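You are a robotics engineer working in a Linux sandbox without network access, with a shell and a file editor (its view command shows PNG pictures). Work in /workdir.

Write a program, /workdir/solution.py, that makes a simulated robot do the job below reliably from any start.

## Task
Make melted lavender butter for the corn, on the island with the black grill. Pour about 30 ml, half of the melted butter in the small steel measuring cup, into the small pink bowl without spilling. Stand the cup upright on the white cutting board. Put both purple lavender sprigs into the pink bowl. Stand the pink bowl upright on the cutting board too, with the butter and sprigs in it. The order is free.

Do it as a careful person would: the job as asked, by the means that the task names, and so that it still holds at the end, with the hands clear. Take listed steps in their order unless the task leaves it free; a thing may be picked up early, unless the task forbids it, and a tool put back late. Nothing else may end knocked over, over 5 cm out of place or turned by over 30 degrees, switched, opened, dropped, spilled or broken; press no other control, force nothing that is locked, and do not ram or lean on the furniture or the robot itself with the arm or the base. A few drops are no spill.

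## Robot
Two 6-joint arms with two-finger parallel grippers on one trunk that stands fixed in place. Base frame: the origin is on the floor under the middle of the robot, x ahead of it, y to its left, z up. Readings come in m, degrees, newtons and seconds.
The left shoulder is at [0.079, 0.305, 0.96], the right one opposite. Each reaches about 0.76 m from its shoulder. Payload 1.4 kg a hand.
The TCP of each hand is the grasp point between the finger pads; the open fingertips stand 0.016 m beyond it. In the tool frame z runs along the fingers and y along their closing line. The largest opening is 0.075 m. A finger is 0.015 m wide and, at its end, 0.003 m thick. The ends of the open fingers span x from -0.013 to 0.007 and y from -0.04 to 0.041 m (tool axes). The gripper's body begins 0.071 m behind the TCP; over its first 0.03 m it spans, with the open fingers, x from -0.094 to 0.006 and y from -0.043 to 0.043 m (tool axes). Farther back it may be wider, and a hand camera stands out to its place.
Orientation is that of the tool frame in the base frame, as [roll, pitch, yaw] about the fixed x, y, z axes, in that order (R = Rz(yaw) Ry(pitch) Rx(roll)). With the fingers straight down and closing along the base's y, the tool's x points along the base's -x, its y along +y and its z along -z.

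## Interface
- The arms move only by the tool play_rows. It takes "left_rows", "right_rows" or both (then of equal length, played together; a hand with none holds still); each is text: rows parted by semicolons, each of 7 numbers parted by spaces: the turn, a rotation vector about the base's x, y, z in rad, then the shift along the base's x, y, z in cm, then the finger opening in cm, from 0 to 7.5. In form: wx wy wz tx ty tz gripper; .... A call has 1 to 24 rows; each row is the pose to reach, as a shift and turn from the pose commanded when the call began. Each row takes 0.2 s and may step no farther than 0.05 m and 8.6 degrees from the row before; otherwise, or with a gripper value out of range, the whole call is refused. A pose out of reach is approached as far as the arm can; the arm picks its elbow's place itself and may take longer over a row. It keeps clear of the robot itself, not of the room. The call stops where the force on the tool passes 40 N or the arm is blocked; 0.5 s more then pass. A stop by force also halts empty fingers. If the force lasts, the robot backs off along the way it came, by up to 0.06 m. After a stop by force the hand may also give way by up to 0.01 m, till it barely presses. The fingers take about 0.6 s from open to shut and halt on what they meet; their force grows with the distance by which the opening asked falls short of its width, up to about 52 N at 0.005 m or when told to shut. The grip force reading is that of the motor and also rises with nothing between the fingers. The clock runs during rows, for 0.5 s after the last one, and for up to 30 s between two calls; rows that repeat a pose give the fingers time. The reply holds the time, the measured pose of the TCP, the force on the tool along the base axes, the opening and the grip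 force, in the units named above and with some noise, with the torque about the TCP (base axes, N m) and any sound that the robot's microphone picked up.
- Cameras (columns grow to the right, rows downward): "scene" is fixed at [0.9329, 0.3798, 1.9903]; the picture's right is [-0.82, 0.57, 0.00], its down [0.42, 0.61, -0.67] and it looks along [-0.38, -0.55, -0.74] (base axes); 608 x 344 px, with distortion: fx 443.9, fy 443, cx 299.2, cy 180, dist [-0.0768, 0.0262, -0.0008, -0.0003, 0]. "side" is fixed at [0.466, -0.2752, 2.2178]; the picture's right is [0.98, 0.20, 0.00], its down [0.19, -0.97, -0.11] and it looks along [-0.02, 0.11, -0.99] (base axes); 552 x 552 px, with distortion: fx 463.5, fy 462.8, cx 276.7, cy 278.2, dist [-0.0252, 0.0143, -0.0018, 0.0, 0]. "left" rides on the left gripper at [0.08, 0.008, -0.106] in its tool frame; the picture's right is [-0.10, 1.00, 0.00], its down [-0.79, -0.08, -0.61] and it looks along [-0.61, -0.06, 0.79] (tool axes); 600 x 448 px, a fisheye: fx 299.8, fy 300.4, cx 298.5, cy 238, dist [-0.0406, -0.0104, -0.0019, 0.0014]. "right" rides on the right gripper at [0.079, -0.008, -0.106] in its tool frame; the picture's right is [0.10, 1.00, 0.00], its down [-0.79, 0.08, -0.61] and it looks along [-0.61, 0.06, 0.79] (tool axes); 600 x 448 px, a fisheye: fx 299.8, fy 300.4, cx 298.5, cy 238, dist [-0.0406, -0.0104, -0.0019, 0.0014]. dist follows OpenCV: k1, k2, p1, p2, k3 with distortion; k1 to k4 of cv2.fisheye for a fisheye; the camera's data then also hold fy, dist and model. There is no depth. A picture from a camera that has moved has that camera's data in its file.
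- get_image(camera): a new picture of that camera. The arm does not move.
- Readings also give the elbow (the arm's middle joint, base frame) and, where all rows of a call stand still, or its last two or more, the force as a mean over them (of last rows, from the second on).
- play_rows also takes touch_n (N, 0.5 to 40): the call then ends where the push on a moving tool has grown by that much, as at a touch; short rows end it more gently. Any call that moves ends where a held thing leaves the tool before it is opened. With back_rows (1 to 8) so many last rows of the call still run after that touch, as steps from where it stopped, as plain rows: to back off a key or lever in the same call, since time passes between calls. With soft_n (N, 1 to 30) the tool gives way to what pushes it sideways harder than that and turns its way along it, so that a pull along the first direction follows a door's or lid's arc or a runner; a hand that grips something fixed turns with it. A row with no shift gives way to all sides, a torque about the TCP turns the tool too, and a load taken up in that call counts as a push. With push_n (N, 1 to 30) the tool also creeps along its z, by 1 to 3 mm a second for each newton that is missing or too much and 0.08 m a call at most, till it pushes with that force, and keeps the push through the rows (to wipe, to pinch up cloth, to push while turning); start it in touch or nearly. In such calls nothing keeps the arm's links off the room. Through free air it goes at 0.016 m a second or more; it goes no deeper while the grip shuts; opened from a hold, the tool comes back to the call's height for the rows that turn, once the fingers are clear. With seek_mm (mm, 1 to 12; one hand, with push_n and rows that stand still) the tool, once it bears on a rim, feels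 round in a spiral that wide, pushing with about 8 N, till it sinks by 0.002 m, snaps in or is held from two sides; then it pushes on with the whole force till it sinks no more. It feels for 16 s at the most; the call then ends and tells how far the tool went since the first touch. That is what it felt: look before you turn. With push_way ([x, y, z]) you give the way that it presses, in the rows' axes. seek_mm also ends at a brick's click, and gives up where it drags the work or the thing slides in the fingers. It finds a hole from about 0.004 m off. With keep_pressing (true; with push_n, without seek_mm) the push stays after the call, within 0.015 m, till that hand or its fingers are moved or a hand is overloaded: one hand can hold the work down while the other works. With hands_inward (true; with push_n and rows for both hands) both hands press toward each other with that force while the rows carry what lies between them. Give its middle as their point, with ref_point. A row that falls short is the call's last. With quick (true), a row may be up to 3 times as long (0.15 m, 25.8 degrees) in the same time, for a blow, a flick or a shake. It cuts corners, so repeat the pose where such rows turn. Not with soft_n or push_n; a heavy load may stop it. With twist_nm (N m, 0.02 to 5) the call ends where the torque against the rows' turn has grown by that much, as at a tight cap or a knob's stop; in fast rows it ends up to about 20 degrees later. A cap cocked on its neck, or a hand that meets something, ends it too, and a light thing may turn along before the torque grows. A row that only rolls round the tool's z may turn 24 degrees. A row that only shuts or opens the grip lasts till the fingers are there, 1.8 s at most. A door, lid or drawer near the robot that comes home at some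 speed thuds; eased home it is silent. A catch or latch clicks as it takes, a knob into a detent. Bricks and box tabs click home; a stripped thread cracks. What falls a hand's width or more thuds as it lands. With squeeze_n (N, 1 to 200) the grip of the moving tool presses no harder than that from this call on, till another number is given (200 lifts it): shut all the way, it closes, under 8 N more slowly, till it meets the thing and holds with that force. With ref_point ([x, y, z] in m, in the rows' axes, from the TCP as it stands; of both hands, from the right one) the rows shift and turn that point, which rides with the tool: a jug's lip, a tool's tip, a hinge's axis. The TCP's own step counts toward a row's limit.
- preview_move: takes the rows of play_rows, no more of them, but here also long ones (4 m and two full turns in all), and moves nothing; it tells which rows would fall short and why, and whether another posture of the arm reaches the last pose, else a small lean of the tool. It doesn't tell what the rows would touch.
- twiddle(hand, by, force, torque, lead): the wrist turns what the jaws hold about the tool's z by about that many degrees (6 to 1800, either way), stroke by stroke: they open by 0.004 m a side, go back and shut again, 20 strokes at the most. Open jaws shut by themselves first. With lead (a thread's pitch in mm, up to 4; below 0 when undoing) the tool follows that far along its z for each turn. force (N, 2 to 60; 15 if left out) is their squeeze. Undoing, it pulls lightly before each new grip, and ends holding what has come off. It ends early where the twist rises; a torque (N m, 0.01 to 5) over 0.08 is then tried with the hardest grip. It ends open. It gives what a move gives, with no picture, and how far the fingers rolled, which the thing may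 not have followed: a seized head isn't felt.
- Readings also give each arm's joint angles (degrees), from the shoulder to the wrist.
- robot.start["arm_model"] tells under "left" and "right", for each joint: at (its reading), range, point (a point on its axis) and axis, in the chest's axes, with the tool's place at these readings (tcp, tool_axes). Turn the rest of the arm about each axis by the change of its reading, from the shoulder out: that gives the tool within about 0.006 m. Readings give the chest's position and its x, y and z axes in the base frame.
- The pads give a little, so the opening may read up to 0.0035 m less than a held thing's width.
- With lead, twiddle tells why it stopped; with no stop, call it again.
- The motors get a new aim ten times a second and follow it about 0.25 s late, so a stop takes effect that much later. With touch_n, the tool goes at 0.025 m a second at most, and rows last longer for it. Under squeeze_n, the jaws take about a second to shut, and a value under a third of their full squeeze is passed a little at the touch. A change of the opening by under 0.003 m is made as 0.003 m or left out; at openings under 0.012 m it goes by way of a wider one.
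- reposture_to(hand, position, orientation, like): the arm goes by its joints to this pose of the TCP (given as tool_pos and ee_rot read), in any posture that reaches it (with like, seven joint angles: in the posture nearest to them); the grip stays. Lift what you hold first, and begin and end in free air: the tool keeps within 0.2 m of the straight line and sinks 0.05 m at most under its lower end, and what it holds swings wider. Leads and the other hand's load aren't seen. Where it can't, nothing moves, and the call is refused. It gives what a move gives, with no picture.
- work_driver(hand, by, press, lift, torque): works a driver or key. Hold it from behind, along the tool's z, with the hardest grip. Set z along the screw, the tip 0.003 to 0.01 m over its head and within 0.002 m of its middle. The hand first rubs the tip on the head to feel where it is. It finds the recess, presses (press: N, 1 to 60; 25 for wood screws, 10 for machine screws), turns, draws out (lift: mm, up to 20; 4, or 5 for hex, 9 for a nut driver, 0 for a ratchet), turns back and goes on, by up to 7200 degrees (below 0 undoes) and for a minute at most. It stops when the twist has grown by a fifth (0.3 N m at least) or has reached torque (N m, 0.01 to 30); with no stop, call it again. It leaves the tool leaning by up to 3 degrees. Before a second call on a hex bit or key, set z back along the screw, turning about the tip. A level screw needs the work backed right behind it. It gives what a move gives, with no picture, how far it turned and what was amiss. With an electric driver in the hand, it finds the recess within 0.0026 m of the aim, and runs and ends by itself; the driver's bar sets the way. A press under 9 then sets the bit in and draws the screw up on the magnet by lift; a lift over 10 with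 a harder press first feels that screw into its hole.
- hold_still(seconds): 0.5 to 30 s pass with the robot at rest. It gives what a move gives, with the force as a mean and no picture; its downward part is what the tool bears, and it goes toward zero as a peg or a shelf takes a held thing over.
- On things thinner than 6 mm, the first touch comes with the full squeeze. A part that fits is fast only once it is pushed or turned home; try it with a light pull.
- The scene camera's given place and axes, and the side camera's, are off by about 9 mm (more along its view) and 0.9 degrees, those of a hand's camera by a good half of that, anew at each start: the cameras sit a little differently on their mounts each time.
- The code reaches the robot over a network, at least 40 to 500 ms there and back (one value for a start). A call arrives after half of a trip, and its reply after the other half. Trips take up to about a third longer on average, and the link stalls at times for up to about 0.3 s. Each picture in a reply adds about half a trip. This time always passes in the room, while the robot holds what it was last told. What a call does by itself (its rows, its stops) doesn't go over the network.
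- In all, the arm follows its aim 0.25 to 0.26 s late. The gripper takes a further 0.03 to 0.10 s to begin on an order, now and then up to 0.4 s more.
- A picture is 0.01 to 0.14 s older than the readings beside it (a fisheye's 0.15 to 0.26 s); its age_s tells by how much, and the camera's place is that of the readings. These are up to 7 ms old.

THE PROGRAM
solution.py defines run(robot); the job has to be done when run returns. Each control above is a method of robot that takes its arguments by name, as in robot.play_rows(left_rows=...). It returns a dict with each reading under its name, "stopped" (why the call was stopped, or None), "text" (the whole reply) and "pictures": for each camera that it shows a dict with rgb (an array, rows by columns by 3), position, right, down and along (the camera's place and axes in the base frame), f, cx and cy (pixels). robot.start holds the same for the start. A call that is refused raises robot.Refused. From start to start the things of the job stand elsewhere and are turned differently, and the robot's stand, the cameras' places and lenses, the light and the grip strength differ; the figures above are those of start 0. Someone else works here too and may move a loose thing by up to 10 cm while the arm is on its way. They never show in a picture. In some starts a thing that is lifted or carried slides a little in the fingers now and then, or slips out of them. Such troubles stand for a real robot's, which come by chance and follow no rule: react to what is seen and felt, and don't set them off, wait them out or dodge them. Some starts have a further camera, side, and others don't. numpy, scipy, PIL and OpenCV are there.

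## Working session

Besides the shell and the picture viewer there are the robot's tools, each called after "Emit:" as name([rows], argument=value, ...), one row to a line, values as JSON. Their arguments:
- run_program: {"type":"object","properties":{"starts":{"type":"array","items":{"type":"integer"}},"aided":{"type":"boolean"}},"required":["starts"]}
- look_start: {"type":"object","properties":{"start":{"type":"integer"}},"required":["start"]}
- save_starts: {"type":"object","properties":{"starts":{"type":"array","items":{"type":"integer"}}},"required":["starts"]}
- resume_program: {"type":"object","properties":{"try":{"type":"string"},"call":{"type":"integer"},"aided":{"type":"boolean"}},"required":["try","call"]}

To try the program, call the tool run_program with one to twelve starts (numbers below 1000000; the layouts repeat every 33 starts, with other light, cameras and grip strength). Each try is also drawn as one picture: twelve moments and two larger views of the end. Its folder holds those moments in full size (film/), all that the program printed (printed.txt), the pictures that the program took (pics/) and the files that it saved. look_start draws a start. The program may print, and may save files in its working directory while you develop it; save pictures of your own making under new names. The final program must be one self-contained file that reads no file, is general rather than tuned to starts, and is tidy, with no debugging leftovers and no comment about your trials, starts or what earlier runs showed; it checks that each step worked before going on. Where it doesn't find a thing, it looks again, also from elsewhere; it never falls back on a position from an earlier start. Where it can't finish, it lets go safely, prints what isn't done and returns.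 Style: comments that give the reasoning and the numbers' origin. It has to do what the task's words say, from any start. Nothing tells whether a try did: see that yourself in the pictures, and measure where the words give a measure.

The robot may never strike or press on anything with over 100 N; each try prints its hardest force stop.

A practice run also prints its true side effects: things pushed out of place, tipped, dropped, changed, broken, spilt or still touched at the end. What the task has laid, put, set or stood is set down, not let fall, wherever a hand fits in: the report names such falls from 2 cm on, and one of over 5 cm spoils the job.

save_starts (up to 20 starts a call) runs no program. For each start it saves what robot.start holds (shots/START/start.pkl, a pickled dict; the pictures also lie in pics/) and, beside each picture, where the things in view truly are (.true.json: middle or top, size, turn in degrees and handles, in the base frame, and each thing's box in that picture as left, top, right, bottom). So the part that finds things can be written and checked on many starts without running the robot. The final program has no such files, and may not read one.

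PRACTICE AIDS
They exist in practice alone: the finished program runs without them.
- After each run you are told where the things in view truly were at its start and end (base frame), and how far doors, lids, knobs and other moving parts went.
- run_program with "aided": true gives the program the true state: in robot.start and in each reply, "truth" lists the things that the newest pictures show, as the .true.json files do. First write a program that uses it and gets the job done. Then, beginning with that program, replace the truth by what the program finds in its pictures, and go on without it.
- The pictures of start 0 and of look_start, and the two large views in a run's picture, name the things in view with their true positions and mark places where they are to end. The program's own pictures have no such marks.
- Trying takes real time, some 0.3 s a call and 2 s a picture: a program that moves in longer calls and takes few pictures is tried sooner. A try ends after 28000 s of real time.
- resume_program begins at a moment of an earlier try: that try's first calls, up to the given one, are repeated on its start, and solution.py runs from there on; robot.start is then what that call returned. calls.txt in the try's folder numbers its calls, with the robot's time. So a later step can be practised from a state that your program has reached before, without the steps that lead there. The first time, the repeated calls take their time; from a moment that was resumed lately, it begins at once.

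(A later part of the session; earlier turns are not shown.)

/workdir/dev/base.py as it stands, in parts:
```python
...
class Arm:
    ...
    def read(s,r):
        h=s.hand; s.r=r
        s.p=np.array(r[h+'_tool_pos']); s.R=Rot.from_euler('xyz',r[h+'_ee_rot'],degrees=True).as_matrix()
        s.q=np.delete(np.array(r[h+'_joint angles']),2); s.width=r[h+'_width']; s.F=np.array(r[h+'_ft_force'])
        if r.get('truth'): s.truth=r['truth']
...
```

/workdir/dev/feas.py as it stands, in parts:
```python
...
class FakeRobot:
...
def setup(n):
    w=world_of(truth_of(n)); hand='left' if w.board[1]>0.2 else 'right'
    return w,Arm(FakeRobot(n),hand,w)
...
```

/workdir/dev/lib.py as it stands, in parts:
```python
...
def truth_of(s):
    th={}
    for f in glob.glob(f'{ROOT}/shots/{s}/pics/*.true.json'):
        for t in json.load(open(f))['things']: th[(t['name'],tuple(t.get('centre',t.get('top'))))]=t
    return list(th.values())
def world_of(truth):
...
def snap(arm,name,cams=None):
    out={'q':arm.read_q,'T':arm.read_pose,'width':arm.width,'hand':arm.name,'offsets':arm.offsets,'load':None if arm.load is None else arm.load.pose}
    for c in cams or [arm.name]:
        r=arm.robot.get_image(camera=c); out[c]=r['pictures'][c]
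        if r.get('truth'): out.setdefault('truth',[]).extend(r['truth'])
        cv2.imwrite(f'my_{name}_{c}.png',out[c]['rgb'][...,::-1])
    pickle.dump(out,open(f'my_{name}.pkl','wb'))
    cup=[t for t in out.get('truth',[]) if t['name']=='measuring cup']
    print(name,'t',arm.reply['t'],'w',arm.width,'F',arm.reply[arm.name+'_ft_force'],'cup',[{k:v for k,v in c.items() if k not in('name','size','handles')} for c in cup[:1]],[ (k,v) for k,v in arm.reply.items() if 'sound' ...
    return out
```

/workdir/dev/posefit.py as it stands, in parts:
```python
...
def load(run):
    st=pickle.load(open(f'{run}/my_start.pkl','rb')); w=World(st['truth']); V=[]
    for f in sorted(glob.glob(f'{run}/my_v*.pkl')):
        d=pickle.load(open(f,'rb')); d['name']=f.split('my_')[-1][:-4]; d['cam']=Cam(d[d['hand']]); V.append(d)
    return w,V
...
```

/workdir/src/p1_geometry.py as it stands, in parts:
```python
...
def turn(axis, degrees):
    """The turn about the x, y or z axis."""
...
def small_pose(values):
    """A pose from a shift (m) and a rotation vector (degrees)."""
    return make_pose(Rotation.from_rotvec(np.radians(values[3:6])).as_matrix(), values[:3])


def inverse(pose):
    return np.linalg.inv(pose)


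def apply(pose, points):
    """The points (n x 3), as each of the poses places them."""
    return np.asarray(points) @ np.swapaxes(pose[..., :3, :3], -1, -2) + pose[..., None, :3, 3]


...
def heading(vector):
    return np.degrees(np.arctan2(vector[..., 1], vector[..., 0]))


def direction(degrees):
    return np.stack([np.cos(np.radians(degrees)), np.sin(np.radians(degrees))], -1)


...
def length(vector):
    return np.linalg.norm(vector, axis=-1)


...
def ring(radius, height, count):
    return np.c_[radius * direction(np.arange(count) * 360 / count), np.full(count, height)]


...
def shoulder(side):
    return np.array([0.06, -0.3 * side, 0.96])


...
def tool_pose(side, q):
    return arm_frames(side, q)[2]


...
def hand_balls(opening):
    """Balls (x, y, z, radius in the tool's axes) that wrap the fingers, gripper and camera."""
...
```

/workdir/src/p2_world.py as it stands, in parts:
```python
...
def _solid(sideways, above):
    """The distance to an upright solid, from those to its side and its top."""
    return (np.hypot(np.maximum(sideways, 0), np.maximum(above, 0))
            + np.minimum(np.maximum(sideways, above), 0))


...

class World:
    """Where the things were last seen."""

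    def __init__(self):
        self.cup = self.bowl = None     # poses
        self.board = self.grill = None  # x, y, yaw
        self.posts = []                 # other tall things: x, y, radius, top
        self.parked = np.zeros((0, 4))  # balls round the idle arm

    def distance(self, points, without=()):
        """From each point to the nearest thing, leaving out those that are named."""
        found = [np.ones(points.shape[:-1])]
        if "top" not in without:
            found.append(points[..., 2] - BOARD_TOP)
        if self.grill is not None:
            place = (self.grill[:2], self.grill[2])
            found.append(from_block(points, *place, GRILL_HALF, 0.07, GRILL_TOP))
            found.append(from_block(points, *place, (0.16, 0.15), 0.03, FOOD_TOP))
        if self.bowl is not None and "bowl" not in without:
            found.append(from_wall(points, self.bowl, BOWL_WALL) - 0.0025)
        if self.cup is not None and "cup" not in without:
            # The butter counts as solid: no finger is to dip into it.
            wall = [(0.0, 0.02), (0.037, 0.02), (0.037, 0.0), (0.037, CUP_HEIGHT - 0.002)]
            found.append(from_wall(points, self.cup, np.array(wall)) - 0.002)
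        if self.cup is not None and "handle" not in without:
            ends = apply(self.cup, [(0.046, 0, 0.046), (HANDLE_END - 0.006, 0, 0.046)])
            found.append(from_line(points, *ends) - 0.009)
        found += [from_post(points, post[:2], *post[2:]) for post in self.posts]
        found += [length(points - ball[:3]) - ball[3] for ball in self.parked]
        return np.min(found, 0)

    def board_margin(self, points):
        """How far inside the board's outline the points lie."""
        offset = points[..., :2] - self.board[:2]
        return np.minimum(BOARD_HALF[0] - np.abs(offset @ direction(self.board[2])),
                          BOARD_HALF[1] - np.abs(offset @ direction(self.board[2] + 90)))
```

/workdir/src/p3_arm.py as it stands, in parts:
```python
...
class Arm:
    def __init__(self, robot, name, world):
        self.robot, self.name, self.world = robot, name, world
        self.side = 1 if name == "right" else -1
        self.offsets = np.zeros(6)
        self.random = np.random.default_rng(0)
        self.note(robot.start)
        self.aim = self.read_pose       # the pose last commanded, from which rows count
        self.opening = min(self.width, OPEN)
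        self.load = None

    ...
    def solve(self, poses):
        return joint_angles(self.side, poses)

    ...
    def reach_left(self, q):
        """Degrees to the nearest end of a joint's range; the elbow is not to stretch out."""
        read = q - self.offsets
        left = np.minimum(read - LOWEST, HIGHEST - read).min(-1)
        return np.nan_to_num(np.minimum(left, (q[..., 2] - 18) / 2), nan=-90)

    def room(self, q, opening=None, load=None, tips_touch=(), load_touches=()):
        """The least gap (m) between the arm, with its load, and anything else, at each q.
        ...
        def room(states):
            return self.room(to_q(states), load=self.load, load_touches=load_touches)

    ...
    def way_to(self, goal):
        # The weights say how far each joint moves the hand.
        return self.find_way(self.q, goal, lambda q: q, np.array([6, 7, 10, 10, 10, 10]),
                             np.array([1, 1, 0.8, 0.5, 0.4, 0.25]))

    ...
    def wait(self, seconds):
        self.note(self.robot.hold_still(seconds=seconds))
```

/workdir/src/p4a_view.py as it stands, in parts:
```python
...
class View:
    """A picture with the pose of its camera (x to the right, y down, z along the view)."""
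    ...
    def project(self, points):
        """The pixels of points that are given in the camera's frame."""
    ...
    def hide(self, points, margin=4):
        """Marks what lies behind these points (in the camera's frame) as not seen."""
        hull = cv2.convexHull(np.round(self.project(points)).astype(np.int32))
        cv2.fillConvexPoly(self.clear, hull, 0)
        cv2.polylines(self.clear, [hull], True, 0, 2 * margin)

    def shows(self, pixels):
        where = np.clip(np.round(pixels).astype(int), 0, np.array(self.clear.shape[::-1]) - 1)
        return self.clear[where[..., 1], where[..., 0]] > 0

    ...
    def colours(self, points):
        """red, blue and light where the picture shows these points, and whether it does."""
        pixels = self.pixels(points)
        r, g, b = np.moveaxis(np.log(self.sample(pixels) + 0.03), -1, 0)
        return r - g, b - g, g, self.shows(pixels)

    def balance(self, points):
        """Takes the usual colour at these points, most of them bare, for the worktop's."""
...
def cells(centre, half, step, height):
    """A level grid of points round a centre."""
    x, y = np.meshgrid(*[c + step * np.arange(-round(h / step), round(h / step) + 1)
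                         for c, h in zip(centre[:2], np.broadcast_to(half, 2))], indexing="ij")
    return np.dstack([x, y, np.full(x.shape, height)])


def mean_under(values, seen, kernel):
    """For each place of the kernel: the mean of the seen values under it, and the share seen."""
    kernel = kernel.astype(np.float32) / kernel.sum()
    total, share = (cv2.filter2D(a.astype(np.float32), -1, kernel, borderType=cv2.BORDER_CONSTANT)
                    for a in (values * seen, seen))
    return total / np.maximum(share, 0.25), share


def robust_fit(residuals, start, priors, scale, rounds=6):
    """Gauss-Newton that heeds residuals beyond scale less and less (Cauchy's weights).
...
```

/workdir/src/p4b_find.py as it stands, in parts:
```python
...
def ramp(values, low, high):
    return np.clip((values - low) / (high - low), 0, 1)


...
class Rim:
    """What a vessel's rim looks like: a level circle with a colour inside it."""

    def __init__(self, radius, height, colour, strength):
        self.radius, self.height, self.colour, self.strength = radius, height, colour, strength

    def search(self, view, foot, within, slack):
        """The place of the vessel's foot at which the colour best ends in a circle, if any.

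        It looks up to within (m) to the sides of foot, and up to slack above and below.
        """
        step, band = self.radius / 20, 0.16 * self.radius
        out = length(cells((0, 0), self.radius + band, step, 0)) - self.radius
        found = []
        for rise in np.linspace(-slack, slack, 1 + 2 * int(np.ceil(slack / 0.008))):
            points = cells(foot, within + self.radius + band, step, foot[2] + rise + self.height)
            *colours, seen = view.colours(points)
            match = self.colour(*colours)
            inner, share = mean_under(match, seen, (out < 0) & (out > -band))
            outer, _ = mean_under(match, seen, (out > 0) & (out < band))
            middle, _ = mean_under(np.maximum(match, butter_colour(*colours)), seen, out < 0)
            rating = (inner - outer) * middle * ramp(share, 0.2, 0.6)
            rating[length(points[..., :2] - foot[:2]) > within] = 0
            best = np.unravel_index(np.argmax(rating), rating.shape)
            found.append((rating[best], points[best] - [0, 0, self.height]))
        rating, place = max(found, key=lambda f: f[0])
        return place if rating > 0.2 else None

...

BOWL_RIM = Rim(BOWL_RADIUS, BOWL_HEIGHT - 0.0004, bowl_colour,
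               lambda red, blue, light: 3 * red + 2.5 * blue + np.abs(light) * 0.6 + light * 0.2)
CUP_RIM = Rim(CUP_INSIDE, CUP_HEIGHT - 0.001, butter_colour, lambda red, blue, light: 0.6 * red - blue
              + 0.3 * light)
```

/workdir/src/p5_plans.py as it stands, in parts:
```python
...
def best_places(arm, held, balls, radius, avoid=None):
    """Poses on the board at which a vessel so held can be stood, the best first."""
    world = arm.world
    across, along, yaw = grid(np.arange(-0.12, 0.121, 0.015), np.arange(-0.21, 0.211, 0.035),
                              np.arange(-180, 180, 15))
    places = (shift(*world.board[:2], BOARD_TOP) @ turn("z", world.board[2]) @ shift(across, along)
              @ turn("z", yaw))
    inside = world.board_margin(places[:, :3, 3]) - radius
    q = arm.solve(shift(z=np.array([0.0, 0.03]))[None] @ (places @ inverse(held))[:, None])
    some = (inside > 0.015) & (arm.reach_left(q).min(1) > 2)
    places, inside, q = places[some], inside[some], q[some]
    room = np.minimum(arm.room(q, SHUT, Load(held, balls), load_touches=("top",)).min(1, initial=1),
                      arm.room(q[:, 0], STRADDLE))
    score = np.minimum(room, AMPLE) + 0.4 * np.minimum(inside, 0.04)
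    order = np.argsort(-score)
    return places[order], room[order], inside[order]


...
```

```bash
cd /workdir; python3 - <<'E'
s=open('src/p4b_find.py').read()
s=s.replace("rating = (inner - outer) * middle * ramp(share, 0.2, 0.6)","rating = (inner - self.alone * outer) * middle * ramp(share, 0.2, 0.6)")
s=s.replace('''    """What a vessel's rim looks like: a level circle with a colour inside it."""

    def __init__(self, radius, height, colour, strength):
        self.radius, self.height, self.colour, self.strength = radius, height, colour, strength
''','''    """What a vessel's rim looks like: a level circle with a colour inside it.

    alone: how much it counts against a place that the colour goes on outside the circle.
    """

    def __init__(self, radius, height, colour, alone, strength):
        self.radius, self.height, self.colour = radius, height, colour
        self.alone, self.strength = alone, strength
''')
s=s.replace("bowl_colour,\n               lambda","bowl_colour, 1,\n               lambda")
s=s.replace('''butter_colour, lambda red, blue, light: 0.6 * red - blue
              + 0.3 * light)''','''butter_colour, 1.8,
              lambda red, blue, light: 0.6 * red - blue + 0.3 * light)''')
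s+='''

def find_board(views, near, within, yaws, step):
    """x, y and yaw of the rectangle that is paler and greener than what lies round it."""
    points = cells(near, np.add(within, 0.32), step, BOARD_TOP)
    total = count = 0
    for view in views:
        red, blue, light, seen = view.colours(points)
        seen &= light > -0.6    # what is darker is an arm or a thing in front of it
        # The board is less red (-0.05) and bluer (0.09) than the worktop.
        total = total + seen * ramp(0.5 * blue - red, 0.02, 0.07) * ramp(-red, -0.01, 0.02)
        count = count + seen
    match, kernel, found = total / np.maximum(count, 1), cells((0, 0), 0.33, step, 0), []
    for yaw in yaws:
        inside = inside_board(kernel, (0, 0, yaw))
        inner, share = mean_under(match, count > 0, (inside > 0) & (inside < 0.025))
        outer, _ = mean_under(match, count > 0, (inside < 0) & (inside > -0.025))
        rating = (inner - outer) * np.sqrt(np.maximum(share, 0))
        rating[(np.abs(points[..., :2] - near[:2]) > within).any(-1)] = 0
        best = np.unravel_index(np.argmax(rating), rating.shape)
        found.append((rating[best], np.r_[points[best][:2], yaw]))
    rating, board = max(found, key=lambda f: f[0])
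    return board if rating > 0.2 else None


def find_fingertips(views, expected):
    """The pixels of the two fingertips, from pictures that were taken with the same opening."""
    # The fingers are black in all pictures, while the worktop passes behind them in some.
    brightest = np.max([view.image[..., 1] / view.white[1] for view in views], 0)
    tips = []
    for column, row in np.round(expected).astype(int):
        fine = cv2.resize(brightest[row - 45:row + 75, column - 45:column + 45], None, fx=4, fy=4)
        _, labels = cv2.connectedComponents((fine < 0.55).astype(np.uint8))
        if not labels[-1].any():
            return None
        rows, columns = np.nonzero(labels == np.argmax(np.bincount(labels[-1])[1:]) + 1)
        end = rows < rows.min() + 6
        if rows.min() == 0 or np.ptp(columns[end]) > 50:
            return None
        tips.append((np.array([columns[end].mean(), rows.min() - 0.5]) - 1.5) / 4
                    + [column - 45, row - 45])
    return np.array(tips)
'''
open('src/p4b_find.py','w').write(s)
s=open('src/p2_world.py').read()
i=s.index("    def board_margin")
s=s[:i].rstrip()+"\n"
s=s.replace("class World:",'''def inside_board(points, board):
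    """How far the points lie inside the outline of a board at x, y, yaw."""
    offset = points[..., :2] - board[:2]
    return np.minimum(BOARD_HALF[0] - np.abs(offset @ direction(board[2])),
                      BOARD_HALF[1] - np.abs(offset @ direction(board[2] + 90)))


class World:''')
s=s.replace('''        if self.grill is not None:
''','''        if self.blanket:
            found.append(_solid(0.30 - points[..., 0], points[..., 2] - FOOD_TOP))
        if self.grill is not None:
''').replace("        self.posts = [] ","        self.blanket = False\n        self.posts = [] ")
open('src/p2_world.py','w').write(s)
s=open('src/p5_plans.py').read()
s=s.replace("world.board_margin(places[:, :3, 3])","inside_board(places[:, :3, 3], world.board)")
open('src/p5_plans.py','w').write(s)
E
cat > src/p4c_eye.py <<'E'


# ---------------------------------------------------------------------------------------------
# The hand's camera.
# ---------------------------------------------------------------------------------------------
def fingertips(opening):
    """The middles of the edges with which the fingers end, on the camera's side."""
    return np.array([(0.007, sign * (opening / 2 + 0.0015), FINGERTIP) for sign in (-1, 1)])


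class Eye:
    def __init__(self, robot, arm):
        self.robot, self.arm = robot, arm
        self.picture = robot.start["pictures"][arm.name]
        self.mount = inverse(arm.read_pose) @ View(self.picture).pose   # in the tool's frame
        self.white = np.ones(3)

    def place(self, view, opening, load=None):
        """Blanks out the gripper and its load in a view."""
        balls = hand_balls(opening)
        to_camera = inverse(self.mount)
        corners = np.r_[np.eye(3), -np.eye(3)]
        fingers = balls[balls[:, 2] > -0.08]
        parts = [(to_camera, fingers[fingers[:, 1] * sign > 0]) for sign in (-1, 1)]
        parts.append((to_camera, np.array([(x, y, z, 0.004) for x in (0.004, -0.09)
                                           for y in (-0.05, 0.05) for z in (-0.068, -0.15)])))
        if load is not None:
            parts.append((to_camera @ load.pose, load.balls[length(load.balls[:, :2]) < 0.075]))
        for pose, part in parts:
            view.hide(apply(pose, (part[:, None, :3] + part[:, None, 3:] * corners).reshape(-1, 3)))
        return view

    def look(self):
        # A picture is up to 0.26 s old, and the arm has to have been at rest by then.
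        self.arm.wait(0.5)
        view = View(self.robot.get_image(camera=self.arm.name)["pictures"][self.arm.name])
        view.read_q, view.pose = self.arm.read_q, self.arm.pose @ self.mount
        self.place(view, self.arm.width, self.arm.load)
        view.white = self.white
        if view.balance(cells((0.58, view.pose[1, 3]), (0.24, 0.3), 0.01, TOP).reshape(-1, 3)):
            self.white = view.white
        return view

    def viewpoints(self, wanted, distances, count=4000):
        """Random joint angles, clear of everything, from which all the wanted points are seen."""
        arm, target = self.arm, np.mean(wanted, 0)
        swing, tilt, lean, roll, far, across, up = arm.random.uniform(
            (-25, -5, -35, -180, distances[0], -0.5, -0.7), (25, 65, 35, 180, distances[1], 0.5, 0),
            (count, 7)).T
        cameras = (turn("z", heading(target - shoulder(arm.side)) + swing) @ turn("y", -tilt)
                   @ turn("x", lean) @ turn("z", roll) @ FINGERS_DOWN @ self.mount)
        ray = np.c_[across, up, np.ones(count)]
        ray = (cameras[:, :3, :3] @ (ray / length(ray)[:, None])[..., None])[..., 0]
        cameras[:, :3, 3] = target - far[:, None] * ray
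        q = arm.solve(cameras @ inverse(self.mount))
        blank = self.place(View(self.picture), arm.opening, arm.load)
        # Under 35 degrees above the worktop, rims are too flat to be measured well.
        some = (blank.shows(blank.project(apply(inverse(cameras), wanted))).all(1)
                & (-ray[:, 2] > np.sin(np.radians(35))) & (arm.reach_left(q) > 5))
        return q[some][arm.room(q[some], load=arm.load) > 0.02]

    def calibrate(self, views, sightings, tips):
        """Finds the joints' offsets and the camera's seat, and tells where the things stand.

        They are what makes all views agree on each thing's place, and the fingertips appear
        where they do. sightings: (view, rim, middle of the rim in the camera's frame).
        """
        arm = self.arm
        rims = list(dict.fromkeys(rim for _, rim, _ in sightings))
        which = [rims.index(rim) for _, rim, _ in sightings]
        read_q = np.array([view.read_q for view, _, _ in sightings])
        seen = np.array([middle for _, _, middle in sightings])
        given = inverse(arm.start_pose) @ View(self.picture).pose
        heights = [TOP + rim.height for rim in rims]

        def residuals(values):
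            mount = given @ small_pose(values[6:12])
            middles = np.c_[values[12:].reshape(-1, 2), heights][which]
            expected = apply(inverse(tool_pose(arm.side, read_q + values[:6]) @ mount),
                             middles[:, None])[:, 0]
            # Slack in the joints leaves 1.5 mm; a rim's size gives its distance to 1.5 %.
            across = (expected / length(expected)[:, None] * length(seen)[:, None] - seen) / 0.0015
            along = np.log(length(expected) / length(seen)) / 0.015
            at_tips = [] if tips is None else (
                views[0].project(apply(inverse(mount), fingertips(arm.width))) - tips) / 0.5
            return np.r_[across.ravel(), along, np.ravel(at_tips)]

        places = apply(tool_pose(arm.side, read_q + arm.offsets) @ self.mount, seen[:, None])[:, 0]
        values = np.r_[arm.offsets, np.zeros(6),
                       np.ravel([np.median(places[np.equal(which, k), :2], 0) for k in range(len(rims))])]
        priors = np.r_[1, 1, 1.5, 2, 2, 2, [0.007] * 3, [0.5] * 3, [10] * 2 * len(rims)]
        for scale in (30, 8, 2.5):
            values = robust_fit(residuals, values, priors, scale, 4)
        arm.offsets, self.mount = values[:6], given @ small_pose(values[6:12])
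        for view in views:
            view.pose = tool_pose(arm.side, view.read_q + arm.offsets) @ self.mount
        self.values = values
        return dict(zip(rims, values[12:].reshape(-1, 2))), np.median(np.abs(residuals(values)))


def spread_out(candidates, start, count):
    """So many of these joint angles as differ most, in an order that keeps the ways short."""
    chosen = [candidates[np.argmin(length(candidates - start))]]
    while len(chosen) < count:
        apart = length((candidates[:, None] - np.array(chosen)) * [2, 1, 1, 1, 1.3, 0.5]).min(1)
        chosen.append(candidates[np.argmax(apart)])
    tour = [start]
    while chosen:
        tour.append(chosen.pop(np.argmin(length(np.array(chosen) - tour[-1]))))
    return tour[1:]
E
sed -i 's/        self.aim = self.read_pose       # the pose last commanded, from which rows count/        self.start_pose = self.read_pose\n        self.aim = self.read_pose       # the pose last commanded, from which rows count/' src/p3_arm.py
cat >> dev/lib.py <<'E'
LOG=[]
_play=Arm.play
def _logged(self,poses,**o):
    a0=self.solve(self.aim); r0=self.read_q; s=_play(self,poses,**o)
    LOG.append(dict(a0=a0,r0=r0,path=self.solve(np.array(poses)),r1=self.read_q,stopped=s,o=o,load=None if self.load is None else len(self.load.balls),side=self.side)); pickle.dump(LOG,open('my_log.pkl','wb')); return s
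Arm.play=_logged
E
cat > /tmp/t1.py <<'E'
import sys; sys.path.insert(0,'/workdir/dev')
from feas import *
def first(v):
    v.balance(cells((0.65,0),(0.33,0.8),0.02,TOP).reshape(-1,3))
    b=BOWL_RIM.search(v,np.array([0.55,0,TOP]),0.85,0)
    v.balance(cells(b,0.2,0.01,TOP).reshape(-1,3))
    return BOWL_RIM.search(v,b,0.05,0),CUP_RIM.search(v,b,0.4,0),find_board([v],np.array([0.7,0]),(0.3,0.8),np.arange(-90,90,5),0.01)
for n in range(40):
    st=FakeRobot(n).start; w=world_of(truth_of(n)); s=f'{n:2d} '; t0=time.time()
    for c in('scene','side'):
        b,k,B=first(View(st['pictures'][c]))
        s+=f' | {None if k is None else np.int32(1000*(k-w.cup[:3,3]))[:2]} {None if B is None else np.int32([1000,1000,1]*(B-w.board))}'
    w2,arm=setup(n); arm.world=World(); arm.world.blanket=True; eye=Eye(arm.robot,arm)
    q=eye.viewpoints(np.r_[apply(w.bowl,ring(0.09,0.074,8)),apply(w.cup,ring(0.06,0.05,8))],(0.25,0.45))
    tour=spread_out(q,arm.q,7); arm.way_to(tour[0])
    print(s,len(q),np.int32(np.ptp(tour,0)),f'{time.time()-t0:.1f}')
E
python3 /tmp/t1.py
```

```text
 0  | [-15  -8] [-16  -8   0] | [ 0 12] [-6 12  0] 7 [30 10 15 13 51 60] 6.7
 1  | None [ 4 -8  0] | [5 0] [4 2 0] 11 [ 89  15  37  10  91 121] 7.4
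 2  | [14 -7] [14 -8  0] | [16  7] [14  2  0] 24 [ 91  29  62  41 113 192] 6.8
 3  | [-15   6] [-6  2  0] | [ 8 -6] [ 4 -8  0] 1 [0 0 0 0 0 0] 6.5
 4  | [2 0] [4 2 0] | [-4  0] [ 4 -8  0] 11 [ 88  30  59  23 106 171] 6.7
 5  | [ 6 16] [ 4 12  0] | [-2  5] [-6  2  0] 18 [ 76  35  62   9  99 164] 6.6
 6  | [13  5] [14 -8  0] | None [4 2 0] 19 [ 89  24  69  41 100 190] 6.7Traceback (most recent call last):
  File "/tmp/t1.py", line 15, in <module>
    tour=spread_out(q,arm.q,7); arm.way_to(tour[0])
                                ~~~~~~~~~~^^^^^^^^^
  File "/workdir/src/p3_arm.py", line 118, in way_to
    return self.find_way(self.q, goal, lambda q: q, np.array([6, 7, 10, 10, 10, 10]),
           ~~~~~~~~~~~~~^^^^^^^^^^^^^^^^^^^^^^^^^^^^^^^^^^^^^^^^^^^^^^^^^^^^^^^^^^^^^
                         np.array([1, 1, 0.8, 0.5, 0.4, 0.25]))
                         ^^^^^^^^^^^^^^^^^^^^^^^^^^^^^^^^^^^^^^
  File "/workdir/src/p3_arm.py", line 114, in find_way
    raise Trouble("no clear way for the arm")
lib.Trouble: no clear way for the arm
```

```bash
cd /workdir; sed -i 's/count=4000/count=30000/' src/p4c_eye.py; sed -i 's/_solid(0.30 - points\[..., 0\], points\[..., 2\] - FOOD_TOP)/_solid(0.32 - points[..., 0], points[..., 2] - TOP - 0.125)/' src/p2_world.py
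cat > solution.py <<'E'
import sys; sys.path.insert(0,'/workdir/dev')
from lib import *
def run(robot):
    st=robot.start; n=int(os.getcwd().split('start')[-1]); w=world_of(truth_of(n)); w.blanket=True
    arm=Arm(robot,'left' if w.board[1]>0 else 'right',w); eye=Eye(robot,arm); V=[]
    def look(tag):
        arm.wait(0.5); p=robot.get_image(camera=arm.name)['pictures'][arm.name]; V.append(dict(tag=tag,pic=p,q=arm.read_q,T=arm.read_pose,width=arm.width))
    q=eye.viewpoints(np.r_[apply(w.bowl,ring(0.09,0.074,8)),apply(w.cup,ring(0.06,0.05,8))],(0.22,0.42))
    for g in spread_out(q,arm.q,7): arm.go(g); look('survey')
    w.blanket=False
    q=eye.viewpoints(np.concatenate([apply(s,[(-0.07,0,0),(0.07,0,0)]) for s in w.sprigs]),(0.2,0.3))
    q=q[tool_pose(arm.side,q)[:,2,3]>1.0]
    for g in spread_out(q,arm.q,3): arm.go(g); look('sprigs')
    pickle.dump((st,V),open('my_views.pkl','wb'))
E
cat > /tmp/t1.py <<'E'
import sys; sys.path.insert(0,'/workdir/dev')
from feas import *
for n in range(33):
    t0=time.time(); w,arm=setup(n); w.blanket=True; eye=Eye(arm.robot,arm)
    q=eye.viewpoints(np.r_[apply(w.bowl,ring(0.09,0.074,8)),apply(w.cup,ring(0.06,0.05,8))],(0.22,0.42))
    tour=spread_out(q,arm.q,7); arm.way_to(tour[0]); w.blanket=False
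    q2=eye.viewpoints(np.concatenate([apply(s,[(-0.07,0,0),(0.07,0,0)]) for s in w.sprigs]),(0.2,0.3))
    print(n,len(q),np.int32(np.ptp(tour,0)),(tool_pose(arm.side,q2)[:,2,3]>1.0).sum(),f'{time.time()-t0:.1f}',end=' | ')
E
python3 /tmp/t1.py
```

```text
0 181 [152  45  59  41 131 217] 2604 1.8 | 1 138 [141  45  46  11 118 216] 3617 1.9 | 2 541 [107  56  79  48 130 192] 2231 0.7 | 3 152 [153  27  49  38 119 192] 1746 0.7 | 4 180 [151  45  55  41 131 168] 1738 1.4 | 5 336 [142  44  46  21 119 216] 1843 1.6 | 6 428 [113  55  78  48 123 208] 1871 1.2 | 7 176 [ 99  54  89  37 118 159] 2708 1.1 | 8 229 [154  28  49  39 119 220] 2732 1.8 | 9 250 [ 98  48  75  54 118 208] 2767 1.6 | 10 356 [108  58  86  49 116 217] 2096 0.8 | 11 304 [141  35  58  58 129 217] 2673 0.7 | 12 177 [149  25  50  23 123 214] 1704 1.0 | 13 141 [155  30  41  29 119 206] 1833 1.4 | 14 204 [144  45  49  41 119 193] 2615 1.3 | 15 161 [136  43  68  45 124 213] 1960 0.8 | 16 239 [139  37  55  15 115 180] 1315 0.8 | 17 153 [153  19  44  15 119 180] 2139 0.9 | 18 389 [107  59  72  49 121 184] 2351 0.6 | 19 199 [143  29  38  28 119 213] 2458 1.0 | 20 532 [102  53  72  39 127 217] 1940 0.9 | 21 126 [146  27  39  38 127 211] 2235 1.0 | 22 189 [142  45  43  40 119 174] 2223 1.3 | 23 440 [132  36  70  57 123 220] 3169 0.7 | 24 281 [143  22  43  28 119 201] 3165 1.0 | 25 147 [152  35  49  37 124 221] 2588 1.1 | 26 484 [104  55  90  53 119 218] 1950 1.0 | 27 463 [102  56  88  52 118 222] 2103 0.9 | 28 170 [131  42  67  55 123 214] 2597 1.3 | 29 217 [140  46  44  15 118 220] 2312 1.3 | 30 117 [142  25  55  12 123 206] 2044 1.2 | 31 261 [141  14  52  52 129 224] 1987 0.6 | 32 487 [130  57  74  54 117 191] 3023 0.7 | 
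```

```bash
cd /workdir; python3 - <<'E'
s=open('src/p4c_eye.py').read()
s=s.replace('''                & (-ray[:, 2] > np.sin(np.radians(35))) & (arm.reach_left(q) > 5))''','''                & (-ray[:, 2] > np.sin(np.radians(33))) & (arm.reach_left(q) > 4)
                & (np.abs(arm.side * q[:, 0] - ahead) < 40))''')
s=s.replace('''        cameras = (turn("z", heading(target - shoulder(arm.side)) + swing) @ turn("y", -tilt)
''','''        ahead = heading(target - shoulder(arm.side))
        cameras = (turn("z", ahead + swing) @ turn("y", -tilt)
''').replace("(-25, -5, -35, -180, distances[0], -0.5, -0.7), (25, 65, 35, 180, distances[1], 0.5, 0),","(-25, -5, -30, -130, distances[0], -0.5, -0.7), (25, 65, 30, 130, distances[1], 0.5, 0),")
open('src/p4c_eye.py','w').write(s)
E
python3 /tmp/t1.py
```

```text
0 225 [ 66  36  52  33  82 203] 3063 1.6 | 1 182 [ 75  23  39  26  74 216] 4714 1.2 | 2 816 [ 68  61  99  66 110 195] 3422 0.8 | 3 211 [ 72  29  48  28  87 212] 2137 0.7 | 4 234 [ 58  32  47  42  90 154] 1966 1.2 | 5 446 [ 78  41  59  30  87 224] 2385 1.1 | 6 553 [ 73  52  78  61 110 220] 3116 1.0 | 7 260 [ 73  41  77  54 109 215] 3947 1.6 | 8 323 [ 67  33  51  49 102 191] 3502 2.1 | 9 419 [ 75  50  72  61  96 218] 4201 1.7 | 10 499 [ 78  55  96  56 110 222] 3126 1.1 | 11 457 [ 74  48  83  56  87 196] 3554 0.9 | 12 244 [ 70  29  43  27  84 217] 2037 0.9 | 13 189 [ 66  32  47  25  90 183] 2463 0.7 | 14 265 [ 73  37  48  36  76 222] 3128 1.0 | 15 213 [ 69  30  43  31  81 217] 2349 1.1 | 16 319 [ 76  41  63  33  78 193] 1533 1.3 | 17 219 [ 72  29  48  28  87 212] 2622 1.0 | 18 525 [ 70  61 101  67 101 213] 3510 1.0 | 19 264 [ 73  37  48  27  82 216] 3006 0.8 | 20 779 [ 74  62  88  67 104 194] 3078 0.9 | 21 182 [ 73  31  41  29  82 216] 2775 0.9 | 22 248 [ 77  41  57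  36  76 195] 2661 1.2 | 23 586 [ 73  54  74  54 100 217] 4641 1.8 | 24 366 [ 79  40  58  29  87 196] 3980 1.4 | 25 202 [ 65  30  38  27  96 214] 3204 1.5 | 26 758 [ 68  69  91  64 101 207] 3096 1.3 | 27 723 [ 76  67  87  58 106 217] 3268 1.2 | 28 207 [ 68  32  46  38  71 222] 3069 1.5 | 29 289 [ 76  40  51  30  82 216] 2851 1.2 | 30 177 [ 69  28  38  30  73 200] 2440 1.9 | 31 385 [ 74  48  83  56  87 194] 2664 0.7 | 32 652 [ 75  53  75  58 108 218] 4568 0.9 | 
```

Emit:
run_program(starts=[0,2,7,9,12,16,21,31])

```text
start 0: the program ran to its end; ended at 54 s after 32 calls; force stops 0; side effects: none; picture: runs/011_start0/film.png
truly, at the start (base frame, m): measuring cup middle [0.478, -0.483, 0.946], turned -86.0 degrees; small bowl middle [0.484, -0.192, 0.957], turned 90.0 degrees; cutting board top [0.716, -0.402, 0.924], turned 90.0 degrees; lavender sprig middle [0.32, -0.194, 0.924], turned 44.0 degrees; pink bowl top [0.484, -0.192, 0.927], turned 90.0 degrees; lavender sprig middle [0.38, -0.239, 0.924], turned -85.0 degrees; teaspoon middle [0.325, -0.333, 0.928], turned -83.0 degrees; electric grill cord middle [0.449, 0.534, 0.93]; corn cob middle [0.428, 0.098, 1.077], turned -90.0 degrees; jar cap middle [0.525, -0.609, 1.032], turned 117.0 degrees; lavender jar middle [0.525, -0.609, 0.976], turned 117.0 degrees; dish towel middle [0.449, -0.704, 0.938], its own corners [[0.524, -0.667, 0.934], [0.523, -0.738, 0.927], [0.542, -0.737, 0.939], [0.554, -0.69, 0.926]], 20% lying open; corn cob middle [0.504, 0.126, 1.076], turned 90.0 degrees; chicken thigh middle [0.603, 0.218, 1.066]; grill plate middle [0.542, 0.128, 1.048], turned 90.0 degrees; electric grill plug middle [0.4, 0.733, 1.015], turned 0.0 degrees
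truly, at the end (base frame, m): measuring cup middle [0.478, -0.483, 0.946], turned -86.0 degrees; small bowl middle [0.484, -0.192, 0.957], turned 90.0 degrees; cutting board top [0.716, -0.402, 0.924], turned 90.0 degrees; lavender sprig middle [0.32, -0.194, 0.924], turned 44.0 degrees; pink bowl top [0.484, -0.192, 0.927], turned 90.0 degrees; lavender sprig middle [0.38, -0.239, 0.924], turned -85.0 degrees; teaspoon middle [0.325, -0.333, 0.928], turned -83.0 degrees; electric grill cord middle [0.449, 0.534, 0.93]; corn cob middle [0.428, 0.098, 1.077], turned -90.0 degrees; corn cob middle [0.504, 0.126, 1.076], turned 90.0 degrees; chicken thigh middle [0.603, 0.218, 1.066]; grill plate middle [0.542, 0.128, 1.048], turned 90.0 degrees; electric grill plug middle [0.4, 0.733, 1.015], turned 0.0 degrees; electric grill middle [0.542, 0.128, 0.98], turned 90.0 degrees; chicken drumstick middle [0.579, 0.046, 1.066]; tongs middle [0.647, 0.435, 0.935], turned -170.0 degrees

start 2: the program ran to its end; ended at 55 s after 32 calls; force stops 0; side effects: none; picture: runs/011_start2/film.png
truly, at the start (base frame, m): measuring cup middle [0.452, 0.531, 0.946], turned -3.0 degrees; small bowl middle [0.484, 0.708, 0.957], turned 90.0 degrees; cutting board top [0.716, 0.498, 0.924], turned 90.0 degrees; lavender sprig middle [0.328, 0.811, 0.924], turned -7.0 degrees; pink bowl top [0.484, 0.708, 0.927], turned 90.0 degrees; lavender sprig middle [0.347, 0.72, 0.924], turned 54.0 degrees; teaspoon middle [0.325, 0.567, 0.928], turned -83.0 degrees; jar cap middle [0.525, 0.291, 1.032], turned 117.0 degrees; lavender jar middle [0.525, 0.291, 0.976], turned 117.0 degrees; dish towel middle [0.449, 0.196, 0.938], its own corners [[0.524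, 0.233, 0.934], [0.523, 0.162, 0.927], [0.542, 0.163, 0.939], [0.554, 0.21, 0.926]], 20% lying open
truly, at the end (base frame, m): measuring cup middle [0.452, 0.531, 0.946], turned -3.0 degrees; small bowl middle [0.484, 0.708, 0.957], turned 90.0 degrees; cutting board top [0.716, 0.498, 0.924], turned 90.0 degrees; lavender sprig middle [0.328, 0.811, 0.924], turned -7.0 degrees; pink bowl top [0.484, 0.708, 0.927], turned 90.0 degrees; lavender sprig middle [0.347, 0.72, 0.924], turned 54.0 degrees; teaspoon middle [0.325, 0.567, 0.928], turned -83.0 degrees; chicken drumstick middle [0.579, 0.946, 1.066]; corn cob middle [0.428, 0.998, 1.077], turned -90.0 degrees; corn cob middle [0.504, 1.026, 1.076], turned 90.0 degrees; grill plate middle [0.542, 1.028, 1.048], turned 90.0 degrees; chicken thigh middle [0.652, 0.941, 1.065]; electric grill middle [0.542, 1.028, 0.98], turned 90.0 degrees; cutting board middle [0.716, 0.498, 0.922], turned 89.0 degrees; jar cap middle [0.525, 0.291, 1.032], turned 117.0 degrees; chicken drumstick middle [0.659, 1.052, 1.066]

start 7: the program ran to its end; ended at 55 s after 33 calls; force stops 0; side effects: none; picture: runs/011_start7/film.png
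truly, at the start (base frame, m): measuring cup middle [0.468, 0.447, 0.946], turned 163.0 degrees; small bowl middle [0.472, 0.735, 0.957], turned -87.0 degrees; cutting board top [0.716, 0.498, 0.924], turned 90.0 degrees; lavender sprig middle [0.327, 0.795, 0.924], turned -180.0 degrees; pink bowl top [0.472, 0.735, 0.927], turned -87.0 degrees; lavender sprig middle [0.316, 0.715, 0.924], turned 84.0 degrees; teaspoon middle [0.325, 0.567, 0.928], turned -83.0 degrees; jar cap middle [0.525, 0.291, 1.032], turned 117.0 degrees; lavender jar middle [0.525, 0.291, 0.976], turned 117.0 degrees; dish towel middle [0.449, 0.196, 0.938], its own corners [[0.524, 0.233, 0.934], [0.523, 0.162, 0.927], [0.542, 0.163, 0.939], [0.554, 0.21, 0.926]], 20% lying open
truly, at the end (base frame, m): measuring cup middle [0.468, 0.447, 0.946], turned 163.0 degrees; small bowl middle [0.472, 0.735, 0.957], turned -87.0 degrees; cutting board top [0.716, 0.498, 0.924], turned 90.0 degrees; lavender sprig middle [0.327, 0.795, 0.924], turned -180.0 degrees; pink bowl top [0.472, 0.735, 0.927], turned -87.0 degrees; lavender sprig middle [0.316, 0.715, 0.924], turned 84.0 degrees; teaspoon middle [0.325, 0.567, 0.928], turned -83.0 degrees; corn cob middle [0.428, 0.998, 1.077], turned -90.0 degrees; chicken drumstick middle [0.579, 0.946, 1.066]; corn cob middle [0.504, 1.026, 1.076], turned 90.0 degrees; jar cap middle [0.525, 0.291, 1.032], turned 117.0 degrees; lavender jar middle [0.525, 0.291, 0.976], turned 117.0 degrees

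start 9: the program crashed; ended at 52 s after 27 calls; force stops 0; side effects: none; picture: runs/011_start9/film.png
truly, at the start (base frame, m): measuring cup middle [0.516, -0.175, 0.946], turned -164.0 degrees; small bowl middle [0.534, 0.034, 0.957], turned -96.0 degrees; cutting board top [0.766, -0.152, 0.924], turned 90.0 degrees; lavender sprig middle [0.377, 0.145, 0.924], turned -180.0 degrees; pink bowl top [0.534, 0.034, 0.927], turned -96.0 degrees; lavender sprig middle [0.37, 0.066, 0.924], turned 73.0 degrees; corn cob middle [0.478, 0.348, 1.077], turned -90.0 degrees; corn cob middle [0.554, 0.376, 1.076], turned 90.0 degrees; dish towel middle [0.499, -0.454, 0.938], its own corners [[0.574, -0.417, 0.934], [0.573, -0.488, 0.927], [0.592, -0.487, 0.939], [0.604, -0.44, 0.926]], 20% lying open; grill plate middle [0.592, 0.378, 1.048], turned 90.0 degrees; electric grill middle [0.592, 0.378, 0.98], turned 90.0 degrees; chicken drumstick middle [0.629, 0.296, 1.066]; jar cap middle [0.575, -0.359, 1.032], turned 117.0 degrees; lavender jar middle [0.575, -0.359, 0.976], turned 117.0 degrees; teaspoon middle [0.375, -0.083, 0.928], turned -83.0 degrees; chicken thigh middle [0.653, 0.468, 1.066]
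truly, at the end (base frame, m): measuring cup middle [0.516, -0.175, 0.946], turned -164.0 degrees; small bowl middle [0.534, 0.034, 0.957], turned -96.0 degrees; cutting board top [0.766, -0.152, 0.924], turned 90.0 degrees; lavender sprig middle [0.377, 0.145, 0.924], turned -180.0 degrees; pink bowl top [0.534, 0.034, 0.927], turned -96.0 degrees; lavender sprig middle [0.37, 0.066, 0.924], turned 73.0 degrees; corn cob middle [0.478, 0.348, 1.077], turned -90.0 degrees; teaspoon middle [0.375, -0.083, 0.928], turned -83.0 degrees; corn cob middle [0.554, 0.376, 1.076], turned 90.0 degrees; grill plate middle [0.592, 0.378, 1.048], turned 90.0 degrees; electric grill middle [0.592, 0.378, 0.98], turned 90.0 degrees; chicken drumstick middle [0.629, 0.296, 1.066]; chicken thigh middle [0.653, 0.468, 1.066]; chicken thigh middle [0.702, 0.291, 1.065]; chicken drumstick middle [0.709, 0.402, 1.066]
Traceback (most recent call last):
  File "solution.py", line 13, in run
    for g in spread_out(q,arm.q,3): arm.go(g); look('sprigs')
                                    ~~~~~~^^^
  File "/workdir/src/p3_arm.py", line 183, in go
    raise Trouble("the arm was stopped on its way")
lib.Trouble: the arm was stopped on its way

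start 12: the program ran to its end; ended at 56 s after 32 calls; force stops 0; side effects: none; picture: runs/011_start12/film.png
truly, at the start (base frame, m): measuring cup middle [0.461, -0.462, 0.946], turned 33.0 degrees; small bowl middle [0.484, -0.292, 0.957], turned 90.0 degrees; cutting board top [0.716, -0.502, 0.924], turned 90.0 degrees; lavender sprig middle [0.326, -0.223, 0.924], turned 158.0 degrees; pink bowl top [0.484, -0.292, 0.927], turned 90.0 degrees; lavender sprig middle [0.344, -0.28, 0.924], turned -21.0 degrees; teaspoon middle [0.325, -0.433, 0.928], turned -83.0 degrees; electric grill cord middle [0.449, 0.434, 0.93]; corn cob middle [0.428, -0.002, 1.077], turned -90.0 degrees; electric grill plug middle [0.4, 0.633, 1.015], turned 0.0 degrees; corn cob middle [0.504, 0.026, 1.076], turned 90.0 degrees; chicken thigh middle [0.603, 0.118, 1.066]; grill plate middle [0.542, 0.028, 1.048], turned 90.0 degrees; tongs middle [0.647, 0.335, 0.935], turned -170.0 degrees; jar cap middle [0.525, -0.709, 1.032], turned 117.0 degrees; electric grill middle [0.542, 0.028, 0.98], turned 90.0 degrees
truly, at the end (base frame, m): measuring cup middle [0.461, -0.462, 0.946], turned 33.0 degrees; small bowl middle [0.484, -0.292, 0.957], turned 90.0 degrees; cutting board top [0.716, -0.502, 0.924], turned 90.0 degrees; lavender sprig middle [0.326, -0.223, 0.924], turned 158.0 degrees; pink bowl top [0.484, -0.292, 0.927], turned 90.0 degrees; lavender sprig middle [0.344, -0.28, 0.924], turned -21.0 degrees; teaspoon middle [0.325, -0.433, 0.928], turned -83.0 degrees; electric grill cord middle [0.449, 0.434, 0.93]; corn cob middle [0.428, -0.002, 1.077], turned -90.0 degrees; chicken drumstick middle [0.579, -0.054, 1.066]; electric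 grill plug middle [0.4, 0.633, 1.015], turned 0.0 degrees; corn cob middle [0.504, 0.026, 1.076], turned 90.0 degrees; chicken thigh middle [0.603, 0.118, 1.066]; grill plate middle [0.542, 0.028, 1.048], turned 90.0 degrees; tongs middle [0.647, 0.335, 0.935], turned -170.0 degrees; electric grill middle [0.542, 0.028, 0.98], turned 90.0 degrees

start 16: the program ran to its end; ended at 64 s after 32 calls; force stops 0; side effects: none; picture: runs/011_start16/film.png
truly, at the start (base frame, m): measuring cup middle [0.467, -0.573, 0.946], turned 5.0 degrees; small bowl middle [0.484, -0.392, 0.957], turned 90.0 degrees; cutting board top [0.716, -0.602, 0.924], turned 90.0 degrees; lavender sprig middle [0.327, -0.305, 0.924], turned -180.0 degrees; pink bowl top [0.484, -0.392, 0.927], turned 90.0 degrees; lavender sprig middle [0.435, -0.283, 0.924], turned 179.0 degrees; teaspoon middle [0.325, -0.533, 0.928], turned -83.0 degrees; electric grill cord middle [0.449, 0.334, 0.93]; electric grill plug middle [0.4, 0.533, 1.015], turned 0.0 degrees; oil ramekin middle [0.55, 0.5, 0.943], turned 90.0 degrees; tongs middle [0.647, 0.235, 0.935], turned -170.0 degrees; corn cob middle [0.428, -0.102, 1.077], turned -90.0 degrees; chicken thigh middle [0.603, 0.018, 1.066]; corn cob middle [0.504, -0.074, 1.076], turned 90.0 degrees; grill plate middle [0.542, -0.072, 1.048], turned 90.0 degrees
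truly, at the end (base frame, m): measuring cup middle [0.467, -0.573, 0.946], turned 5.0 degrees; small bowl middle [0.484, -0.392, 0.957], turned 90.0 degrees; cutting board top [0.716, -0.602, 0.924], turned 90.0 degrees; lavender sprig middle [0.327, -0.305, 0.924], turned -180.0 degrees; pink bowl top [0.484, -0.392, 0.927], turned 90.0 degrees; lavender sprig middle [0.435, -0.283, 0.924], turned 179.0 degrees; teaspoon middle [0.325, -0.533, 0.928], turned -83.0 degrees; electric grill cord middle [0.449, 0.334, 0.93]; electric grill plug middle [0.4, 0.533, 1.015], turned 0.0 degrees; chicken drumstick middle [0.579, -0.154, 1.066]; corn cob middle [0.428, -0.102, 1.077], turned -90.0 degrees; corn cob middle [0.504, -0.074, 1.076], turned 90.0 degrees; oil ramekin middle [0.55, 0.5, 0.943], turned 90.0 degrees; grill plate middle [0.542, -0.072, 1.048], turned 90.0 degrees; chicken thigh middle [0.652, -0.159, 1.065]; electric grill middle [0.542, -0.072, 0.98], turned 90.0 degrees

start 21: the program ran to its end; ended at 53 s after 32 calls; force stops 0; side effects: none; picture: runs/011_start21/film.png
truly, at the start (base frame, m): measuring cup middle [0.464, -0.463, 0.946], turned -163.0 degrees; small bowl middle [0.487, -0.149, 0.957], turned -177.0 degrees; cutting board top [0.716, -0.402, 0.924], turned 90.0 degrees; lavender sprig middle [0.331, -0.136, 0.924], turned -20.0 degrees; pink bowl top [0.487, -0.149, 0.927], turned -177.0 degrees; lavender sprig middle [0.394, -0.206, 0.924], turned 94.0 degrees; teaspoon middle [0.325, -0.333, 0.928], turned -83.0 degrees; electric grill cord middle [0.449, 0.534, 0.93]; corn cob middle [0.428, 0.098, 1.077], turned -90.0 degrees; jar cap middle [0.525, -0.609, 1.032], turned 117.0 degrees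; lavender jar middle [0.525, -0.609, 0.976], turned 117.0 degrees; corn cob middle [0.504, 0.126, 1.076], turned 90.0 degrees; dish towel middle [0.449, -0.704, 0.938], its own corners [[0.524, -0.667, 0.934], [0.523, -0.738, 0.927], [0.542, -0.737, 0.939], [0.554, -0.69, 0.926]], 20% lying open; chicken thigh middle [0.603, 0.218, 1.066]; grill plate middle [0.542, 0.128, 1.048], turned 90.0 degrees; electric grill middle [0.542, 0.128, 0.98], turned 90.0 degrees
truly, at the end (base frame, m): measuring cup middle [0.464, -0.463, 0.946], turned -163.0 degrees; small bowl middle [0.487, -0.149, 0.957], turned -177.0 degrees; cutting board top [0.716, -0.402, 0.924], turned 90.0 degrees; lavender sprig middle [0.331, -0.136, 0.924], turned -20.0 degrees; pink bowl top [0.487, -0.149, 0.927], turned -177.0 degrees; lavender sprig middle [0.394, -0.206, 0.924], turned 94.0 degrees; teaspoon middle [0.325, -0.333, 0.928], turned -83.0 degrees; electric grill cord middle [0.449, 0.534, 0.93]; corn cob middle [0.428, 0.098, 1.077], turned -90.0 degrees; corn cob middle [0.504, 0.126, 1.076], turned 90.0 degrees; chicken drumstick middle [0.579, 0.046, 1.066]; chicken thigh middle [0.603, 0.218, 1.066]; grill plate middle [0.542, 0.128, 1.048], turned 90.0 degrees; electric grill middle [0.542, 0.128, 0.98], turned 90.0 degrees; electric grill plug middle [0.4, 0.733, 1.015], turned 0.0 degrees; tongs middle [0.647, 0.435, 0.935], turned -170.0 degrees

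start 31: the program ran to its end; ended at 55 s after 32 calls; force stops 0; side effects: none; picture: runs/011_start31/film.png
truly, at the start (base frame, m): measuring cup middle [0.468, -0.285, 0.946], turned -118.0 degrees; small bowl middle [0.483, -0.054, 0.957], turned 4.0 degrees; cutting board top [0.716, -0.302, 0.924], turned 90.0 degrees; lavender sprig middle [0.31, -0.042, 0.924], turned -62.0 degrees; pink bowl top [0.483, -0.054, 0.927], turned 4.0 degrees; lavender sprig middle [0.373, -0.179, 0.924], turned 89.0 degrees; dish towel middle [0.449, -0.604, 0.938], its own corners [[0.524, -0.567, 0.934], [0.523, -0.638, 0.927], [0.542, -0.637, 0.939], [0.554, -0.59, 0.926]], 20% lying open; electric grill cord middle [0.449, 0.634, 0.93]; teaspoon middle [0.325, -0.233, 0.928], turned -83.0 degrees; jar cap middle [0.525, -0.509, 1.032], turned 117.0 degrees; lavender jar middle [0.525, -0.509, 0.976], turned 117.0 degrees; corn cob middle [0.428, 0.198, 1.077], turned -90.0 degrees; corn cob middle [0.504, 0.226, 1.076], turned 90.0 degrees; electric grill plug middle [0.4, 0.833, 1.015], turned 0.0 degrees; grill plate middle [0.542, 0.228, 1.048], turned 90.0 degrees; chicken thigh middle [0.603, 0.318, 1.066]
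truly, at the end (base frame, m): measuring cup middle [0.468, -0.285, 0.946], turned -118.0 degrees; small bowl middle [0.408, -0.077, 0.957], turned -10.0 degrees; cutting board top [0.716, -0.302, 0.924], turned 90.0 degrees; lavender sprig middle [0.31, -0.042, 0.924], turned -62.0 degrees; pink bowl top [0.408, -0.077, 0.927], turned -10.0 degrees; lavender sprig middle [0.373, -0.179, 0.924], turned 89.0 degrees; teaspoon middle [0.325, -0.233, 0.928], turned -83.0 degrees; electric grill cord middle [0.449, 0.634, 0.93]; corn cob middle [0.428, 0.198, 1.077], turned -90.0 degrees; chicken drumstick middle [0.579, 0.146, 1.066]; corn cob middle [0.504, 0.226, 1.076], turned 90.0 degrees; grill plate middle [0.542, 0.228, 1.048], turned 90.0 degrees; electric grill plug middle [0.4, 0.833, 1.015], turned 0.0 degrees; chicken thigh middle [0.603, 0.318, 1.066]; electric grill middle [0.542, 0.228, 0.98], turned 90.0 degrees; chicken thigh middle [0.652, 0.141, 1.065]
```

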